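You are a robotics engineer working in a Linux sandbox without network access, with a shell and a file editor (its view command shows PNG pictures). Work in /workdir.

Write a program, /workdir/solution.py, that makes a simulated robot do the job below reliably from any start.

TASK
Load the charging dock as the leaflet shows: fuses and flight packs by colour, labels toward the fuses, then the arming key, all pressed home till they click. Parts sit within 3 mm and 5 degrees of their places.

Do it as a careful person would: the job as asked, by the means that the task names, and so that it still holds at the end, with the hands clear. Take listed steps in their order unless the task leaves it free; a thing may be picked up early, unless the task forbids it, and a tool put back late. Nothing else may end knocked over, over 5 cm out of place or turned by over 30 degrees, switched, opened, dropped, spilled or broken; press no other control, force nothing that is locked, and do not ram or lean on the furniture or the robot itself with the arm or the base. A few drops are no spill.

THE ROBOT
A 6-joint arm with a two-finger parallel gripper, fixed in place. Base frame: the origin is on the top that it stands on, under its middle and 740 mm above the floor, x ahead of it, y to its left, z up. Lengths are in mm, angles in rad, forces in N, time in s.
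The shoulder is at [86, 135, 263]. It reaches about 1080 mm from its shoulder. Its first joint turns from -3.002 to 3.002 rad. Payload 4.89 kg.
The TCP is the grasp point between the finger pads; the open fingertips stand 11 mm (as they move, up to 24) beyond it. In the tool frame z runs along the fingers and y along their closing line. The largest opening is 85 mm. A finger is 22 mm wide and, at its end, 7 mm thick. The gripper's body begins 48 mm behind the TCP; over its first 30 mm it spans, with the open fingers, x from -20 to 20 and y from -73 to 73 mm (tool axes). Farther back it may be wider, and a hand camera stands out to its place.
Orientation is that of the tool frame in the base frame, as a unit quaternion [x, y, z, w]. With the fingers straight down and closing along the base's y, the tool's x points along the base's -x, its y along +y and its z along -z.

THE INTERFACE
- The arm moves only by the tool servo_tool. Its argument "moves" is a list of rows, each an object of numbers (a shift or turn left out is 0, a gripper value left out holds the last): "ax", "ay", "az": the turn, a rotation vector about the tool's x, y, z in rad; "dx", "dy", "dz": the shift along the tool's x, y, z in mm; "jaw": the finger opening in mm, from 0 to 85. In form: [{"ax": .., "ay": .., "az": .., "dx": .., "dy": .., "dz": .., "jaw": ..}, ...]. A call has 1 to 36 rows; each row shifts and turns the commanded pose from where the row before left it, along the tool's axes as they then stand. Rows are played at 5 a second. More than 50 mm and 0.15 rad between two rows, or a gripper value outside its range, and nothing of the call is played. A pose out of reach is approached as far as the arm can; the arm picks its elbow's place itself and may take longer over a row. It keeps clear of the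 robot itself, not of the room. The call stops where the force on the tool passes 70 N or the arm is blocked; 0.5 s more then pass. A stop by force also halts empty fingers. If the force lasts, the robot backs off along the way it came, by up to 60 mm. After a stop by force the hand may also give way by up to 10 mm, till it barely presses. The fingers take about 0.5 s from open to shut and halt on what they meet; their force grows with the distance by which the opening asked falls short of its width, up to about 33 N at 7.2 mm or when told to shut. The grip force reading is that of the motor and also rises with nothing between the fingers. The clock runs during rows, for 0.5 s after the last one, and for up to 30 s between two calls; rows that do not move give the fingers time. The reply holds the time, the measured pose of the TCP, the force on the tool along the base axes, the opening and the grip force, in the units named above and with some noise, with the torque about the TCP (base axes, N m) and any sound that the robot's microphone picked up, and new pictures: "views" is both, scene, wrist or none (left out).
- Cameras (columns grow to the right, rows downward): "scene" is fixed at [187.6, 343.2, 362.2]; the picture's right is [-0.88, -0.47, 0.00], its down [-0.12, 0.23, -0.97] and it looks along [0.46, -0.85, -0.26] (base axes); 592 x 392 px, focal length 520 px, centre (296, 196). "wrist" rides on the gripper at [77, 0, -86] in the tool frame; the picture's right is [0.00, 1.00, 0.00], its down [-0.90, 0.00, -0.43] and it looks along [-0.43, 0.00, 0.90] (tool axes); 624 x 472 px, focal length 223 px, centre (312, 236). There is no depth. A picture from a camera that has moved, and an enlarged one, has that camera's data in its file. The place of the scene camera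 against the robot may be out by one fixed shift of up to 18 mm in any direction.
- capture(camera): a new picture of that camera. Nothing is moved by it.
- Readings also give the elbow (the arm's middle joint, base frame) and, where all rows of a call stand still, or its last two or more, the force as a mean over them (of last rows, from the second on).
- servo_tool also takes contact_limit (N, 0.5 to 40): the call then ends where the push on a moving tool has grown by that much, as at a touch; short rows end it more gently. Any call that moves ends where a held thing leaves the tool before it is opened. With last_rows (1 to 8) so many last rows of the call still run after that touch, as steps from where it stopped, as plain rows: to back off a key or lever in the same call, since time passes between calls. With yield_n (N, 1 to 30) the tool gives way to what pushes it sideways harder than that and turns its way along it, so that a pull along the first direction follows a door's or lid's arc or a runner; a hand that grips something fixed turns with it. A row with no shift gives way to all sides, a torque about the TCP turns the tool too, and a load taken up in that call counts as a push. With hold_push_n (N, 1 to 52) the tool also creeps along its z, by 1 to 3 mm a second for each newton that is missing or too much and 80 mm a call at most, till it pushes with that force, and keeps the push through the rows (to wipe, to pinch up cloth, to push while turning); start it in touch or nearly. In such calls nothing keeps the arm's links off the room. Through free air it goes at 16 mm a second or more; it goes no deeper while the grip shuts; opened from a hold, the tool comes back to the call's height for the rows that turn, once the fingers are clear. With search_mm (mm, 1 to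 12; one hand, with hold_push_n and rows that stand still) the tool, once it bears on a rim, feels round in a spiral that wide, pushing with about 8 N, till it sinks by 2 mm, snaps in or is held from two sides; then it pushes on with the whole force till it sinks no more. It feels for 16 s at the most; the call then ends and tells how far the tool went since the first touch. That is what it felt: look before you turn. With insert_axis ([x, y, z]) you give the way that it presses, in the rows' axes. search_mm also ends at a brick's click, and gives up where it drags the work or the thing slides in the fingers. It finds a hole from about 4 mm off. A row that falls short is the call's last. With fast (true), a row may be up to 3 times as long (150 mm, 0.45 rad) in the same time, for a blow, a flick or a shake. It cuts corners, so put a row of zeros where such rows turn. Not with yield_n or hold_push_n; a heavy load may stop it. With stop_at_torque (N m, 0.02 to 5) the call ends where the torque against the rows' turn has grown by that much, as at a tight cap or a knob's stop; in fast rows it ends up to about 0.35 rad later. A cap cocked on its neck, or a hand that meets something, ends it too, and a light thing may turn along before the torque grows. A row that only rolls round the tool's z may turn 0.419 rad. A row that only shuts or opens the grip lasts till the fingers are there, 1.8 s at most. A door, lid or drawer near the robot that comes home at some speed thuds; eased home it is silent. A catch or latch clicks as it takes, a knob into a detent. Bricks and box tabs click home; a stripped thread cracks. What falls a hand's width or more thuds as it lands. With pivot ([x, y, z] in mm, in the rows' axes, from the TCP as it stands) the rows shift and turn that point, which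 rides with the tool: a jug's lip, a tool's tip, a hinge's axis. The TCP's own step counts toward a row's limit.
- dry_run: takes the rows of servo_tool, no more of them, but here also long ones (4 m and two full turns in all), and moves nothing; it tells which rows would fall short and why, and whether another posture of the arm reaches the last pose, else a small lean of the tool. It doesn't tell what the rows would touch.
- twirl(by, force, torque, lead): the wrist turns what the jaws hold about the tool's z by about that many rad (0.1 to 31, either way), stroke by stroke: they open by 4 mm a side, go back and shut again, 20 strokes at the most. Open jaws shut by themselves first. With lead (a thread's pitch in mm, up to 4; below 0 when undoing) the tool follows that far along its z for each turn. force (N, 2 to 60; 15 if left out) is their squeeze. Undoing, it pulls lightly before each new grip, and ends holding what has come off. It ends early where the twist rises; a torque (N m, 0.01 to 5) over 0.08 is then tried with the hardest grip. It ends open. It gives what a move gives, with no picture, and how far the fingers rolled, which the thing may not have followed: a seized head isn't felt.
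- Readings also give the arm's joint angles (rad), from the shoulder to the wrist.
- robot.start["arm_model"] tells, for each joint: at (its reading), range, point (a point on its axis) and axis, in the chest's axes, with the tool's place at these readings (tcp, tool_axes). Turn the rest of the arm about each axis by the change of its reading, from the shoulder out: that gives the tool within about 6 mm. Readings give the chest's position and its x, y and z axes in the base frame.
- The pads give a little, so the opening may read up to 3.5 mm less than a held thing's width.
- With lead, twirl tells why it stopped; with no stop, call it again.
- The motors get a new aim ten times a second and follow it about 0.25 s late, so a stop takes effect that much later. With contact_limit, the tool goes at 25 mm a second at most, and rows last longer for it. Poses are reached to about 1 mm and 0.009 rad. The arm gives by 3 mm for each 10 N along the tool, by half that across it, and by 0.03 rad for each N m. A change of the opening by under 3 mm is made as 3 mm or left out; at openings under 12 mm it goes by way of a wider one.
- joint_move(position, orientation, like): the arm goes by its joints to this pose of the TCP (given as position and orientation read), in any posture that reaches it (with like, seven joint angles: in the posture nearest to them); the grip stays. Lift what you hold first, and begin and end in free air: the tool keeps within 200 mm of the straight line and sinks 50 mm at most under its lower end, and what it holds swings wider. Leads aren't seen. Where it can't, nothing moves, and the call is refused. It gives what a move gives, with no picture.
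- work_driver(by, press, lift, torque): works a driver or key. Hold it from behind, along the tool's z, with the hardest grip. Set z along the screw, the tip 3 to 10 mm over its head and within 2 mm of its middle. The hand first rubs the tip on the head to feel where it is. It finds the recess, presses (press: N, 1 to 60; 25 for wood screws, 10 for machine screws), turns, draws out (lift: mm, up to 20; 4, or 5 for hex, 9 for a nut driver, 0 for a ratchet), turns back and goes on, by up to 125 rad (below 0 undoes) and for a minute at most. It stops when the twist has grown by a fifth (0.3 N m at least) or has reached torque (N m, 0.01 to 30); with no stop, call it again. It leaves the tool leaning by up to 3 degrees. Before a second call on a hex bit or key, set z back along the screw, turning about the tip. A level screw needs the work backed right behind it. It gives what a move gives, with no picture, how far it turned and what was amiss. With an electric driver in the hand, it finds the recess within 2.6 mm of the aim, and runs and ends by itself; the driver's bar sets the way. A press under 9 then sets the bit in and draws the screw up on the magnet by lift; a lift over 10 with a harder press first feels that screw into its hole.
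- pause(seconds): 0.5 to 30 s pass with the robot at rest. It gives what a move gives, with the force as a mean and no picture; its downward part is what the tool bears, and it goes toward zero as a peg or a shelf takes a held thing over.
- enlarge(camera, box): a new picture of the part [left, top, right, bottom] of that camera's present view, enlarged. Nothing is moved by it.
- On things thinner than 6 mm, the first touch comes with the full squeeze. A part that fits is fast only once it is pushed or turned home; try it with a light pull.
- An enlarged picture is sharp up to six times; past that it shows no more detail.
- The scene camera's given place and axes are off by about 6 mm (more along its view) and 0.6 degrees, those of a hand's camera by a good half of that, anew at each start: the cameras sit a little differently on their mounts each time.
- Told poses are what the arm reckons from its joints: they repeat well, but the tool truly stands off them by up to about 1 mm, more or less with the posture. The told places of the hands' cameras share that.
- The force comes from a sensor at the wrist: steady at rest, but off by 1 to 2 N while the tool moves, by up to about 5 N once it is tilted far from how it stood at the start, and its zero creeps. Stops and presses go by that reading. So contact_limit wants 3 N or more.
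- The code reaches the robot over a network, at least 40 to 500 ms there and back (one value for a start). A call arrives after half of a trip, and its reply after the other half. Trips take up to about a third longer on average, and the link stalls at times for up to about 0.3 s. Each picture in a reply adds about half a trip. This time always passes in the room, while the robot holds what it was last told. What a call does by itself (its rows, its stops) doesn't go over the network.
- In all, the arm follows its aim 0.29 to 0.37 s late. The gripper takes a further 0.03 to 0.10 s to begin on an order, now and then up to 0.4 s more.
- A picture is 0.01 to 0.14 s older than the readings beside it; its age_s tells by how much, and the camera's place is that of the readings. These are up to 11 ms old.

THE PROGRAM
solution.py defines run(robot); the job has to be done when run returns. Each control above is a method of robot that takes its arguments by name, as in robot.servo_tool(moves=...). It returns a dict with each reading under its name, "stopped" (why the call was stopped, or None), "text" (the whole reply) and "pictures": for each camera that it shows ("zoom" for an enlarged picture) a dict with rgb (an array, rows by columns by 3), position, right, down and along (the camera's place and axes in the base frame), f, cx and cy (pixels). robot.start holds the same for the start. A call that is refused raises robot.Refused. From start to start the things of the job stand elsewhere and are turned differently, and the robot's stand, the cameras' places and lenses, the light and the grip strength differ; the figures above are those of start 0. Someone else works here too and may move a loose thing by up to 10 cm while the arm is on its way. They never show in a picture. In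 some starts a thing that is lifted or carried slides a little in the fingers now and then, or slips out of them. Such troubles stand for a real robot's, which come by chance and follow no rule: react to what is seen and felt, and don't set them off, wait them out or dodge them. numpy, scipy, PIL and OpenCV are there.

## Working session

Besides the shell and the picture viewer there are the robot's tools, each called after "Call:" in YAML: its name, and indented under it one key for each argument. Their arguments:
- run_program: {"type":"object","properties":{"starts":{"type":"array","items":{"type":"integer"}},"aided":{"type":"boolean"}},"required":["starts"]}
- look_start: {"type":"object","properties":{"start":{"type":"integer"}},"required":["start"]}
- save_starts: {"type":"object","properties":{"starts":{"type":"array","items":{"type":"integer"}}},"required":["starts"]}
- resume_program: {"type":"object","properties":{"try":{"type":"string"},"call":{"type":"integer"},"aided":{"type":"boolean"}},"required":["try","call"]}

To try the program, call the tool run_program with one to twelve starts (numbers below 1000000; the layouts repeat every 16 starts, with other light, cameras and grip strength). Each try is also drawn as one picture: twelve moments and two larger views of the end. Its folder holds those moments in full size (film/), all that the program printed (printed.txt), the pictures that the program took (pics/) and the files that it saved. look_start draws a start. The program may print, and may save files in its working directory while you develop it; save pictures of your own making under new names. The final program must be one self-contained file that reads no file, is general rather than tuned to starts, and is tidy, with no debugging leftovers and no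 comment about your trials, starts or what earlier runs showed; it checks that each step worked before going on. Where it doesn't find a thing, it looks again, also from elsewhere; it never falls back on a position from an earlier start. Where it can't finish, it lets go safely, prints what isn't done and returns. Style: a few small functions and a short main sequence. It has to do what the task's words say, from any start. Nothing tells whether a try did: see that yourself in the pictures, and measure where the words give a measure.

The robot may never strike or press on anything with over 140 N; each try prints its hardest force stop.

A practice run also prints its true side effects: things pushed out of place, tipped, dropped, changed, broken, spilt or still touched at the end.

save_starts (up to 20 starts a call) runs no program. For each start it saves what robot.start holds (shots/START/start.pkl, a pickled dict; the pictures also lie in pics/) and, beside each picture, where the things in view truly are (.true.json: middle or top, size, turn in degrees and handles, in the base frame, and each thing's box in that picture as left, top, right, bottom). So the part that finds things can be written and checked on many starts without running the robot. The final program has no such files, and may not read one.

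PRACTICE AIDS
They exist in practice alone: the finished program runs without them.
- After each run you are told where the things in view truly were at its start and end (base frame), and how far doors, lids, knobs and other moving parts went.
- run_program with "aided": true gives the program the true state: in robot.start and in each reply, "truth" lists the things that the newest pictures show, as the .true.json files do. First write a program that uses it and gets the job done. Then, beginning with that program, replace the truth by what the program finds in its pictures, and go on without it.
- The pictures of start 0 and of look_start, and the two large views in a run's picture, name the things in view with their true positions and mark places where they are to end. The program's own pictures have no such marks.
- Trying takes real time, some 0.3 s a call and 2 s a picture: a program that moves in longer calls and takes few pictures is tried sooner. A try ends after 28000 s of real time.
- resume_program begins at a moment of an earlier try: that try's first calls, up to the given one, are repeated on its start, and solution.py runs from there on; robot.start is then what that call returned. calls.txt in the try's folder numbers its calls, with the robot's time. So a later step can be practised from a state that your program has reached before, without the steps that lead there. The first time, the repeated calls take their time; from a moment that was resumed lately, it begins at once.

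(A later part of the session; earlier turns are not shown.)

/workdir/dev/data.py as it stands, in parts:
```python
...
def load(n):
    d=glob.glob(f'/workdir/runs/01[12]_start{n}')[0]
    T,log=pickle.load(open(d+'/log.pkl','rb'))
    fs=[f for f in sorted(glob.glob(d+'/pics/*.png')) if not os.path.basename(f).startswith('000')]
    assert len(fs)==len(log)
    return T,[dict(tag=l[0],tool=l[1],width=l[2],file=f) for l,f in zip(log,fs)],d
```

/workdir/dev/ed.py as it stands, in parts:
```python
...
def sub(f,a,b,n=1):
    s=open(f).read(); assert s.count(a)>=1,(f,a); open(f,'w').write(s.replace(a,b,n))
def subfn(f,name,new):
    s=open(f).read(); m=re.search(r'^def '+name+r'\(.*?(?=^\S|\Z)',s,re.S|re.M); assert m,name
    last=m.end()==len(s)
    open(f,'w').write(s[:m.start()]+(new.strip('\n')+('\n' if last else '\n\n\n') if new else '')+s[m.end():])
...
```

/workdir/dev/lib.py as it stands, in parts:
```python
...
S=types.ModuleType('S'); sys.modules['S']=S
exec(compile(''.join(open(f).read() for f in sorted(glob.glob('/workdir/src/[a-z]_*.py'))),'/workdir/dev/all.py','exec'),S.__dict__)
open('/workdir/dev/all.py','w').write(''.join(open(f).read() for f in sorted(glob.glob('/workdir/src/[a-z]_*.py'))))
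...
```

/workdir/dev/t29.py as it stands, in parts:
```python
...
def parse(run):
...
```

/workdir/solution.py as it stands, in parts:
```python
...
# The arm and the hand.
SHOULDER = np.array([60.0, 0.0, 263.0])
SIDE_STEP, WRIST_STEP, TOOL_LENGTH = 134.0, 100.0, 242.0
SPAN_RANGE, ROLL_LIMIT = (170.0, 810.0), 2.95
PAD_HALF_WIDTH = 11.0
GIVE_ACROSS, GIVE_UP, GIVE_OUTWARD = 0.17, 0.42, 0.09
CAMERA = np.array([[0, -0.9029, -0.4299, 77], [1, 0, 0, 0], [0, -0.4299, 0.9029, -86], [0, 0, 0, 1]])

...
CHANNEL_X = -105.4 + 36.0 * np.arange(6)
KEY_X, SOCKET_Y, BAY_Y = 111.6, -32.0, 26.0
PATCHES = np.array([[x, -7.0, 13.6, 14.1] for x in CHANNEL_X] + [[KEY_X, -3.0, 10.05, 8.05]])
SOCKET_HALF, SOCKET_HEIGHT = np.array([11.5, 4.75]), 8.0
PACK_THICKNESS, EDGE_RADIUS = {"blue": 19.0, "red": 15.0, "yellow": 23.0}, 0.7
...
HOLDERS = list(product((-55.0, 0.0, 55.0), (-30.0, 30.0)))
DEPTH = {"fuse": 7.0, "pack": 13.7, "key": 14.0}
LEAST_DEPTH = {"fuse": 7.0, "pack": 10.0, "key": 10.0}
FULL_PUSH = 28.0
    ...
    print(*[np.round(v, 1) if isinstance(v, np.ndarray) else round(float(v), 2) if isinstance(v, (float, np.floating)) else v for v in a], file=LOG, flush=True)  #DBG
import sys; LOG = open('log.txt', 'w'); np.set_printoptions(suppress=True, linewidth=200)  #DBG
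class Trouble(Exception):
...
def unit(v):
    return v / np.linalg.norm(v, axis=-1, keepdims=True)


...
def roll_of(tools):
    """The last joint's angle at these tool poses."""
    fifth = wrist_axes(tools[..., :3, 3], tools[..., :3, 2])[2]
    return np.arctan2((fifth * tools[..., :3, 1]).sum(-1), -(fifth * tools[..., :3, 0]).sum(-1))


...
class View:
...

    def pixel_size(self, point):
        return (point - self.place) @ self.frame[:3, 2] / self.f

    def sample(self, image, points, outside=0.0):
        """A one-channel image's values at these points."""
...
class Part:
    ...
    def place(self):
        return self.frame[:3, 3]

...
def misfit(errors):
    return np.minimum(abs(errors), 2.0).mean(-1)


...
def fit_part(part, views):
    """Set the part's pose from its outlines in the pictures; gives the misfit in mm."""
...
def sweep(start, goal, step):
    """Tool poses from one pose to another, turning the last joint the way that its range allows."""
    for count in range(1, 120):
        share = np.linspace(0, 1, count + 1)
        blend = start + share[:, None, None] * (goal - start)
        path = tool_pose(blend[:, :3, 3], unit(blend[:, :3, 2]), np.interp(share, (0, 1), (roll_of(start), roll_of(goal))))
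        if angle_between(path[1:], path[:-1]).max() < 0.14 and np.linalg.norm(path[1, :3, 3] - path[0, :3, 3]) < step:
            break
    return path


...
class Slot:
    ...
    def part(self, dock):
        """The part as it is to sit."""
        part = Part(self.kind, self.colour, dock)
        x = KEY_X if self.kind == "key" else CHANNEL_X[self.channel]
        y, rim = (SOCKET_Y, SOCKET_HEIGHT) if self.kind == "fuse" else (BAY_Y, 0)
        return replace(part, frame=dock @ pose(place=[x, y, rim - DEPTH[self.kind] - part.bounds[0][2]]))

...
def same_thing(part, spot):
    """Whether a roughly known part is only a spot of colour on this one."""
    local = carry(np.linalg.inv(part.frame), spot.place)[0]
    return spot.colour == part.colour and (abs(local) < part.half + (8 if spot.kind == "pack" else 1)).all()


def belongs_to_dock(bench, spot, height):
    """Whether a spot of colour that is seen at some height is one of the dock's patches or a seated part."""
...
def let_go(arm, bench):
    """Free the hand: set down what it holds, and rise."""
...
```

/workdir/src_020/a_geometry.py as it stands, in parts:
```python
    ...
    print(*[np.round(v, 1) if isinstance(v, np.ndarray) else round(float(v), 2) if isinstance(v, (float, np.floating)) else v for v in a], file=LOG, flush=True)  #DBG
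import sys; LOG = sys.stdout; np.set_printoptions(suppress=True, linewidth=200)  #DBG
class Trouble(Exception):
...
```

```bash
cd /workdir && cat src/e_survey.py
```

```text
# ---------------------------------------------------------------- looking over the bench

def look(arm, bench, targets, side, reach, part=None, like=None):
    """Go and take a picture of the targets from about this side; an enlarged one if it is of a part."""
    relief, airspace = bench.relief(without=part), bench.airspace()
    tool = viewpoint(relief, airspace, targets, side, reach, arm.tool if like is None else like)
    travel(arm, tool, airspace, None if arm.load else 85)
    return arm.picture(part.place, part.span + 50) if part else arm.picture()


def lookouts(arm):
    """Poses high over the table, first where the scene camera sees red things and then to both sides."""
    picture = arm.robot.start["pictures"]["scene"]
    scene = View(picture, white_of(picture))
    reds = scene.on_level(np.argwhere(scene.tint("red") > 0.4)[:, ::-1], 0)
    reds = reds[np.linalg.norm(reds - SHOULDER, axis=1) < 1400]
    hint = np.median(reds, 0) if len(reds) else arm.tool[:3, 3]
    radius = np.clip(np.linalg.norm((hint - SHOULDER)[:2]) - 60, 400, 800)
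    for swing, roll in product((0, 0.35, -0.35, 0.7, -0.7), (0.0, 1.5, -1.5)):
        place = SHOULDER * [1, 1, 0] + radius * turn(UP, swing) @ outward(hint)
        yield tool_pose(place + (SKY + 50) * UP, -UP, roll)


def find_bench(arm):
    for tool in lookouts(arm):
        travel(arm, tool, Relief.level(SKY), 85)
        view = arm.picture()
        found = dock_in(view)
        board = found and board_in([view], found[0][:3, 3], found[0][2, 3] - DOCK_HEIGHT)
        if board is not None:
            return Bench(*found, board)
    raise Trouble("the dock is nowhere to be seen")


def row_ends(dock):
    return carry(dock, [[-135, -7, 0], [135, -7, 0]])


def calibrate(arm, bench):
    """Find the dock and the error of the camera's mount together, from pictures at many angles."""
    for _ in range(3):
        views, edges = [], []
        for roll, swing, slant in ((-2, 0, 0), (-1, 1.1, 0.6), (0, 0, 0.6), (1, -1.1, 0.6), (2, 0, 0.1)):
            side = turn(UP, swing) @ (np.sin(slant) * bench.front + np.cos(slant) * UP)
            like = tool_pose(bench.dock[:3, 3] + 150 * side, -side, float(roll))
            view = look(arm, bench, row_ends(bench.dock), side, 240, like=like)
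            found = dock_in(view, bench.table + DOCK_HEIGHT, 30)
            if found:
                bench.dock = found[0]
                views.append(view)
                edges.append(patch_edges(view, bench.dock, 4))
        if len(views) >= 4:
            dock, mount, misses = fit_dock(views, edges, bench.dock, arm.mount)
            log("calibrated", dock[:3, 3], mount, np.array(misses) * 10)  #DBG
            if max(misses) < 0.6:
                arm.mount, bench.dock, bench.table = mount, dock, dock[2, 3] - DOCK_HEIGHT
                return
    raise Trouble("the dock could not be measured")


def dock_seen(bench, view):
    """The dock's frame by the patches' edges that are in plain sight, if it stands near where it is taken to."""
    pixels, points, normals = patch_edges(view, bench.dock, 3)
    starts = raised(pose(place=carry(bench.dock, points)), 3)[:, None, :3, 3]
    sight = starts + np.arange(0, 70, 2)[:, None] * unit(view.place - starts)
    plain = bench.relief().depth(sight, 3) < 0
    if plain.sum() < 24:
        log("   few edges", len(plain), plain.sum())  #DBG
        return None
    fitted, _, (miss,) = fit_dock([view], [(pixels[plain], points[plain], normals[plain])], bench.dock)
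    log("   dock", len(plain), plain.sum(), miss, (np.linalg.inv(bench.dock) @ fitted)[:3, 3], 100 * angle_between(fitted, bench.dock), "view", (view.place - bench.dock[:3, 3]) @ bench.dock[:3, :3])  #DBG
    return fitted if miss < 0.4 and abs(fitted[2, 3] - bench.table - DOCK_HEIGHT) < 3 else None


def find_dock(arm, bench):
    """Look for the dock again, for it may have been moved."""
    for lean in (0.15, 0.4, -0.1, 0.6):
        view = look(arm, bench, row_ends(bench.dock), unit(UP - lean * bench.dock[:3, 1]), 300)
        found = dock_in(view, bench.table + DOCK_HEIGHT, 20)
        if found and found[1] == [slot.colour for slot in bench.slots[:6]]:
            bench.dock = found[0]
            fitted = dock_seen(bench, view)
            if fitted is not None:
                bench.dock = fitted
                return
    raise Trouble("the dock is not to be seen")


def best_fit(part, views):
    """The part fitted to the pictures as the kind of thing that they show best, and its misfit."""
    fits = []
    for kind in ("key",) if part.colour == "green" else ("fuse", "pack"):
        trial = replace(part, kind=kind)
        fits.append((fit_part(trial, views) if fit_part(trial, views) < np.inf else np.inf, trial))
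    return min(fits, key=lambda fit: fit[0])[::-1]


def misfit_in(view, part):
    planes = outline(view, part)
    return misfit(overhang(part, part.frame, planes)) if len(planes) else np.inf


def identify(arm, bench, rough):
    """The part that close pictures from all round show, or None. Of one that is partly hidden it takes more."""
    def look_round(slant, swings):
        home = np.arctan2(*-outward(rough.place)[1::-1])
        return [look(arm, bench, rough.place[None], slanted(home + swing, slant), 230, rough) for swing in swings]

    views = look_round(0.66, (-1.9, 0, 1.9))
    part, score = best_fit(rough, views)
    if 0.42 < score < 1:
        log("   more views", score)  #DBG
        views = sorted(views + look_round(0.45, (3.1, 1, -1)), key=lambda view: misfit_in(view, part))[:4]
        part, score = best_fit(part, views)
    log("   fit", rough.colour, rough.kind, rough.place, part.kind, part.place - bench.table * UP, score)  #DBG
    if score > 0.55:
        return None
    ground = bench.ground_under(part.place)
    orient(part, views, ground)
    seated = any(np.linalg.norm(part.place - other.place) < 6 for other in bench.seated())
    return part if -15 < part.corners[:, 2].min() - ground < 30 and not seated else None


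def inspect(arm, bench, rough):
    """Replace a roughly known part by what is really there. True if that is a part."""
    try:
        found = identify(arm, bench, rough)
    finally:
        bench.loose.remove(rough)
    if found:
        bench.loose = [other for other in bench.loose if not same_thing(found, other)] + [found]
        bench.stands = np.vstack([bench.stands, found.place])
        log("   part", found.colour, found.kind, found.place - bench.table * UP, "moved", found.place - rough.place, found.frame[2, :3], "yaw", np.degrees(np.arctan2(found.frame[1, 0], found.frame[0, 0])))  #DBG
    return found is not None


def same_thing(part, spot):
    """Whether a roughly known part is only a spot of colour on this one."""
    local = carry(np.linalg.inv(part.frame), spot.place)[0]
    return spot.colour == part.colour and (abs(local) < part.half + (8 if spot.kind == "pack" else 1)).all()


def belongs_to_dock(bench, spot, height):
    """Whether a spot of colour that is seen at some height is one of the dock's patches or a seated part."""
    local = (spot.place - bench.dock[:3, 3]) @ bench.dock[:3, :3]
    patches = PATCHES[[slot.channel for slot in bench.slots if slot.colour == spot.colour]]
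    on_patch = (abs(local[:2] - patches[:, :2]) < patches[:, 2:] + 3).all(1).any()
    sunk = bench.ground_under(spot.place) == bench.dock[2, 3] and height < (6 if on_patch else -6)
    return sunk or any(same_thing(part, replace(spot, kind="pack")) for part in bench.seated())


def spot_parts(bench, views, solid):
    """Rough guesses at the parts that the pictures show and that are not yet known."""
    rough = []
    for colour in COLOURS + ("green",):
        for place, size in sightings(views, colour, bench.table, solid):
            kind = "key" if colour == "green" else "pack" if size > 18 else "fuse"
            ground, offset = bench.ground_under(place), place - bench.middle
            spot = Part(kind, colour, pose(place=[*place[:2], ground + 22 if kind == "pack" else place[2]]))
            if size < 8 or place[2] - ground > (36 if kind == "pack" else 21) or np.linalg.norm(offset) > 520:
                continue
            known = any(same_thing(part, spot) for part in bench.loose) or belongs_to_dock(bench, spot, place[2] - ground)
            if not known and offset @ bench.front > -150:
                rough.append(spot)
    return rough


def missing(bench):
    """The colours of the open slots for which no loose part has been measured."""
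    stock = Counter((part.kind, part.colour) for part in bench.loose if len(part.planes))
    return {colour for _, colour in Counter((s.kind, s.colour) for s in bench.slots if not s.filled) - stock}


def fly_over(arm, bench, lean, shift):
    """Pictures of the bench from along the dock and back."""
    views = []
    for way, step in product((1, -1), range(5)):
        along = way * (130 * step - 290) + shift
        side = unit(UP + 0.3 * way * np.cross(bench.front, UP) + lean * bench.front)
        with suppress(Trouble):
            views.append(look(arm, bench, np.array([bench.spot(along, -90), bench.spot(along, 340)]), side, 290))
    if len(views) < 3:
        raise Trouble("the arm cannot get over the bench")
    return views


def inspect_all(arm, bench, guesses):
    """Take a close look at the guesses, the near ones first, for as long as parts of their colours are missing."""
    def detour(part):
        return np.linalg.norm(part.place - arm.tool[:3, 3]) + np.linalg.norm(part.place - bench.board[:3, 3])

    bench.loose += guesses
    log("   with rough", len(bench.loose), missing(bench))  #DBG
    while wanted := [part for part in bench.loose if part in guesses and part.colour in missing(bench)]:
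        with suppress(Trouble):
            inspect(arm, bench, min(wanted, key=detour))
    bench.loose = [part for part in bench.loose if part not in guesses]


def survey(arm, bench):
    """Find the dock, the board and the loose parts, and look again from other sides while some are missing."""
    for lean, shift in ((0, 0), (0.4, 40), (-0.3, -40)):
        views = fly_over(arm, bench, lean, shift)
        find_dock(arm, bench)
        board = board_in(views, bench.middle, bench.table)
        bench.board = bench.board if board is None else board
        bench.loose = [part for part in bench.loose if sum(misfit_in(view, part) < 0.9 for view in views) >= 2]
        log("survey", len(views), len(bench.loose), arm.reply["clock"])  #DBG
        for solid in (0.7, 0.4):
            inspect_all(arm, bench, spot_parts(bench, views, solid))
            if not missing(bench):
                return
```

```bash
cd /workdir && ls v | head -80 | tr '\n' ' '; echo; ls pics | head -20 | tr '\n' ' '; echo; ls runs | sed 's/_start.*//' | uniq -c | tr -s ' \n' ' '; echo; ls runs/001_* runs/002_* runs/003_* -d; ls runs/020_start120/film runs/020_start120/pics | head -30 | tr '\n' ' '
```

```text
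a.png b.png over.png scenes0.png scenes1.png x.pkl 

 1 002 1 003 1 004 1 005 1 006 1 007 1 008 1 009 1 010 8 011 8 012 4 013 1 014 4 015 1 016 12 017 12 018 10 019 12 020 
runs/002_start1
runs/003_start2
runs/020_start120/film: 00_0s.png 01_56s.png 02_98s.png 03_171s.png 04_246s.png 05_384s.png 06_536s.png 07_780s.png 08_910s.png 09_1123s.png 10_1312s.png 11_1596s.png  runs/020_start120/pics: 000_scene.json 000_scene.png 000_wrist.json 000_wrist.png 002_wrist.json 002_wrist.png 005_wrist.json 005_wrist.png 007_wrist.json 007_wrist.png 010_wrist.json 010_wrist.png 012_wrist.json 012_wrist.png 015_wrist.json ls: cannot access 'runs/001_*': No such file or directory
```

```bash
cd /workdir && ls runs/002_start1/pics | grep png | tr '\n' ' '; echo; ls runs/003_start2/pics | grep png | tr '\n' ' '; echo; ls runs/020_start120/pics | grep png | tail -8 | tr '\n' ' '; cat dev/tile.py | head -20
```

```text
000_scene.png 000_wrist.png 
000_scene.png 000_wrist.png 001_zoom.png 003_wrist.png 004_zoom.png 007_wrist.png 008_zoom.png 009_zoom.png 010_zoom.png 012_wrist.png 013_zoom.png 014_zoom.png 015_zoom.png 016_zoom.png 
846_zoom.png 848_zoom.png 857_wrist.png 858_zoom.png 877_zoom.png 879_zoom.png 888_wrist.png 889_zoom.png import sys,cv2,numpy as np,os
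out=sys.argv[1]; n=int(sys.argv[2]); sc=float(sys.argv[3]); fs=sys.argv[4:]
ims=[]
for f in fs:
    im=cv2.imread(f); im=cv2.resize(im,(int(624*sc),int(472*sc)),interpolation=cv2.INTER_AREA if sc<1 else cv2.INTER_CUBIC)
    cv2.putText(im,os.path.basename(f)[:-4],(3,14),0,0.5,(255,0,255),1); ims.append(im)
while len(ims)%n: ims.append(np.zeros_like(ims[0]))
cv2.imwrite(out,np.vstack([np.hstack(ims[i:i+n]) for i in range(0,len(ims),n)]))
```

```bash
cd /workdir && python3 dev/tile.py v/a.png 3 0.8 runs/003_start2/pics/0{04,08,09,10,13,14,15,16}_zoom.png runs/020_start120/pics/888_wrist.png
```

```text
(no output)
```

View /workdir/v/a.png

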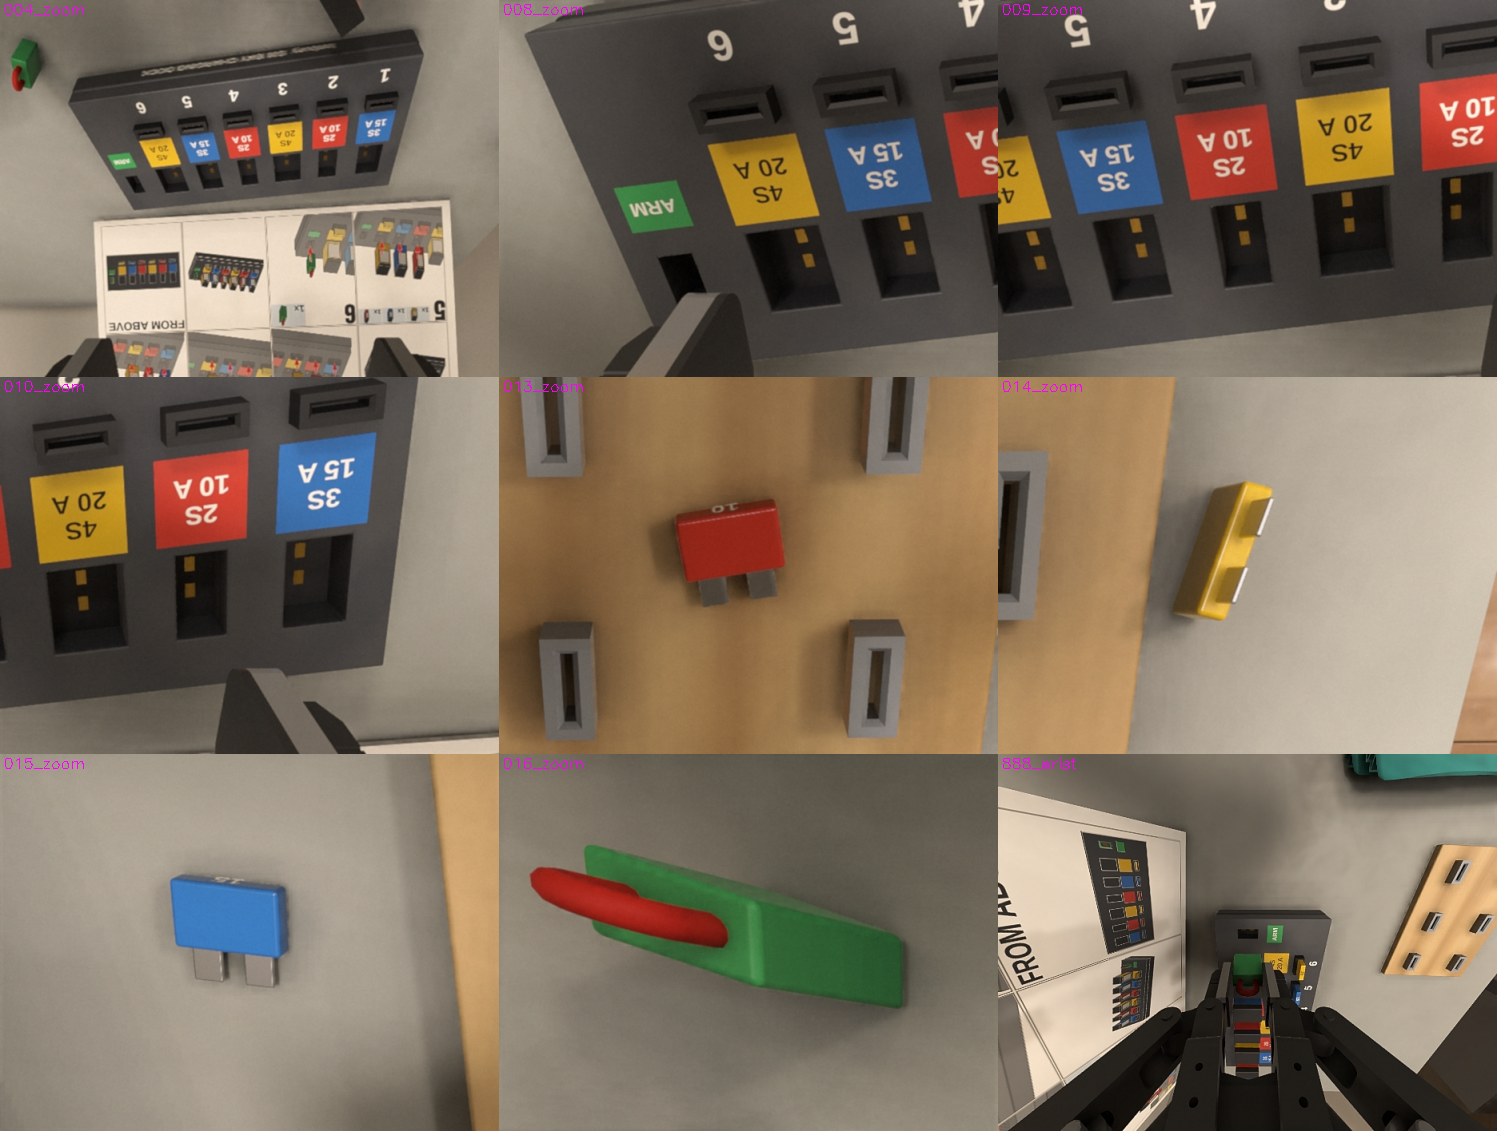

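```bash
cd /workdir && cat dev/ed.py && cat > dev/build.py <<'EOF'
import glob,sys,re
s=''.join(open(f).read() for f in sorted(glob.glob('/workdir/src/[a-z]_*.py')))
if 'final' in sys.argv: s=re.sub(r'\n{4,}','\n\n\n',''.join(l for l in s.splitlines(True) if '#DBG' not in l))
else: s=s.replace("LOG = sys.stdout;","LOG = open('log.txt', 'w');")
open('/workdir/solution.py','w').write(s); compile(s,'s','exec'); print(len(s.splitlines()),'lines')
EOF
python3 dev/build.py final && awk 'length>120{print FILENAME": "FNR": "length": "$0}' solution.py; python3 -m pyflakes solution.py 2>&1 | head; python3 - <<'EOF'
import ast,re
s=open('/workdir/solution.py').read(); t=ast.parse(s)
names=[n.name for n in ast.walk(t) if isinstance(n,(ast.FunctionDef,ast.ClassDef))]
for n in t.body:
    if isinstance(n,ast.Assign):
        for x in ast.walk(n.targets[0]):
            if isinstance(x,ast.Name): names.append(x.id)
    if isinstance(n,(ast.Import,ast.ImportFrom)): names+=[a.asname or a.name for a in n.names]
print('unused',[n for n in names if len(re.findall(r'\b'+n+r'\b',s))<2])
print(sorted(((n.end_lineno-n.lineno+1,n.name) for n in ast.walk(t) if isinstance(n,ast.FunctionDef)),reverse=True)[:12])
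import pickle,glob,numpy as np
from scipy.spatial.transform import Rotation as R
o=[]
for f in sorted(glob.glob('/workdir/shots/*/start.pkl')):
    d=pickle.load(open(f,'rb')); p=d['pictures']['wrist']; M=R.from_quat(d['orientation']).as_matrix()
    o.append([*((np.array(p['position'])-d['position'])@M),*(np.array(p['along'])@M),p['f']])
o=np.array(o); print(len(o),o.min(0).round(2),o.max(0).round(2))
EOF
```

```text
import re
def sub(f,a,b,n=1):
    s=open(f).read(); assert s.count(a)>=1,(f,a); open(f,'w').write(s.replace(a,b,n))
def subfn(f,name,new):
    s=open(f).read(); m=re.search(r'^def '+name+r'\(.*?(?=^\S|\Z)',s,re.S|re.M); assert m,name
    last=m.end()==len(s)
    open(f,'w').write(s[:m.start()]+(new.strip('\n')+('\n' if last else '\n\n\n') if new else '')+s[m.end():])
A,B,C,D,E,F=['/workdir/src/'+n+'.py' for n in 'a_geometry b_vision c_arm d_plan e_survey f_actions'.split()]
1479 lines
solution.py: 161: 123:     joints = np.stack([second, (first + second) / 2, first, first - 25 * normal, first + 110 * unit(SHOULDER - first)], -2)
solution.py: 665: 123:         path = tool_pose(blend[:, :3, 3], unit(blend[:, :3, 2]), np.interp(share, (0, 1), (roll_of(start), roll_of(goal))))
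solution.py: 776: 121:         return "the arming key" if self.kind == "key" else f"the {self.colour} {self.kind} of channel {self.channel + 1}"
solution.py: 1232: 122:             known = any(same_thing(part, spot) for part in bench.loose) or belongs_to_dock(bench, spot, place[2] - ground)
solution.py: 1349: 121:     """Come down and push ever harder until a click, a height or the full force; then ease off. Gives the height reached.
python3.13: No module named pyflakes
unused ['run', 'pixel_size', '__str__', '__getitem__']
[(36, 'board_in'), (24, 'patch_edges'), (24, 'dock_in'), (22, 'sightings'), (20, 'press'), (20, 'grasps_of'), (19, 'viewpoint'), (19, 'marks'), (19, 'follow'), (19, 'fit_part'), (19, 'calibrate'), (18, 'outline')]
16 [ 76.4   -0.5  -85.65  -0.43  -0.     0.9  223.  ] [ 79.     0.3  -84.9   -0.43   0.     0.9  223.  ]
```

```bash
cd /workdir/dev && python3 - <<'EOF'
from ed import *
sub(A,'''    joints = np.stack([second, (first + second) / 2, first, first - 25 * normal, first + 110 * unit(SHOULDER - first)], -2)
''','''    forearm = first + 110 * unit(SHOULDER - first)
    joints = np.stack([second, (first + second) / 2, first, first - 25 * normal, forearm], -2)
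''')
sub(C,'''    for count in range(1, 120):
        share = np.linspace(0, 1, count + 1)
''','''    rolls = roll_of(start), roll_of(goal)
    for count in range(1, 120):
        share = np.linspace(0, 1, count + 1)
''')
sub(C,"np.interp(share, (0, 1), (roll_of(start), roll_of(goal))))","np.interp(share, (0, 1), rolls))")
sub(D,'''        return "the arming key" if self.kind == "key" else f"the {self.colour} {self.kind} of channel {self.channel + 1}"
''','''        if self.kind == "key":
            return "the arming key"
        return f"the {self.colour} {self.kind} of channel {self.channel + 1}"
''')
sub(E,'''            known = any(same_thing(part, spot) for part in bench.loose) or belongs_to_dock(bench, spot, place[2] - ground)
            if not known and offset @ bench.front > -150:
''','''            known = any(same_thing(part, spot) for part in bench.loose)
            if not known and not belongs_to_dock(bench, spot, place[2] - ground) and offset @ bench.front > -150:
''')
sub(F,'''    """Come down and push ever harder until a click, a height or the full force; then ease off. Gives the height reached.

    It gives up early where the tool is forced sideways, and on something firm that is as high as the rim or higher."""''',
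'''    """Come down and push ever harder until a click, a height or the full force, then ease off.

    It gives up early where the tool is forced sideways, and on something firm that is as high as the rim
    or higher. Gives the height reached."""''')
sub(B,'''    def pixel_size(self, point):
        return (point - self.place) @ self.frame[:3, 2] / self.f

''','')
subfn(E,'best_fit','''
def best_fit(part, views):
    """The part fitted to the pictures as the kind of thing that they show best, and its misfit.

    The first fit of each kind only centres the windows in which the second one reads the outlines."""
    fits = []
    for kind in ("key",) if part.colour == "green" else ("fuse", "pack"):
        trial = replace(part, kind=kind)
        centred = fit_part(trial, views) < np.inf
        fits.append((trial, fit_part(trial, views) if centred else np.inf))
    return min(fits, key=lambda fit: fit[1])
''')
sub(F,'''        with suppress(Trouble):
            let_go(arm, bench)
    with suppress(Trouble):
''','''        with suppress(Trouble, arm.robot.Refused):
            let_go(arm, bench)
    with suppress(Trouble, arm.robot.Refused):
''')
sub(A,'''SHOULDER = np.array([60.0, 0.0, 263.0])
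''','''SHOULDER = np.array([60.0, 0.0, 263.0])  # on the first joint's axis
''')
sub(A,'''GIVE_ACROSS, GIVE_UP, GIVE_OUTWARD = 0.17, 0.42, 0.09
''','''GIVE_ACROSS, GIVE_UP, GIVE_OUTWARD = 0.17, 0.42, 0.09  # mm for each newton
''')
sub(A,'''for x in CHANNEL_X] + [[KEY_X, -3.0, 10.05, 8.05]])
''','''for x in CHANNEL_X] + [[KEY_X, -3.0, 10.05, 8.05]])  # middle, half size
''')
sub(A,'''DEPTH = {"fuse": 7.0, "pack": 13.7, "key": 14.0}
''','''
# Pressing: how deep the parts sit, how deep the fingers must bring them, the hardest push, the places to try.
DEPTH = {"fuse": 7.0, "pack": 13.7, "key": 14.0}
''')
EOF
cd .. && python3 dev/build.py final && awk 'length>120{print FNR": "length}' solution.py; python3 dev/build.py; grep -n "CHANNEL_X = " -A4 solution.py
```

```text
1486 lines
1538 lines
33:CHANNEL_X = -105.4 + 36.0 * np.arange(6)
34-KEY_X, SOCKET_Y, BAY_Y = 111.6, -32.0, 26.0
35-PATCHES = np.array([[x, -7.0, 13.6, 14.1] for x in CHANNEL_X] + [[KEY_X, -3.0, 10.05, 8.05]])  # middle, half size
36-SOCKET_HALF, SOCKET_HEIGHT = np.array([11.5, 4.75]), 8.0
37-PACK_THICKNESS, EDGE_RADIUS = {"blue": 19.0, "red": 15.0, "yellow": 23.0}, 0.7
```

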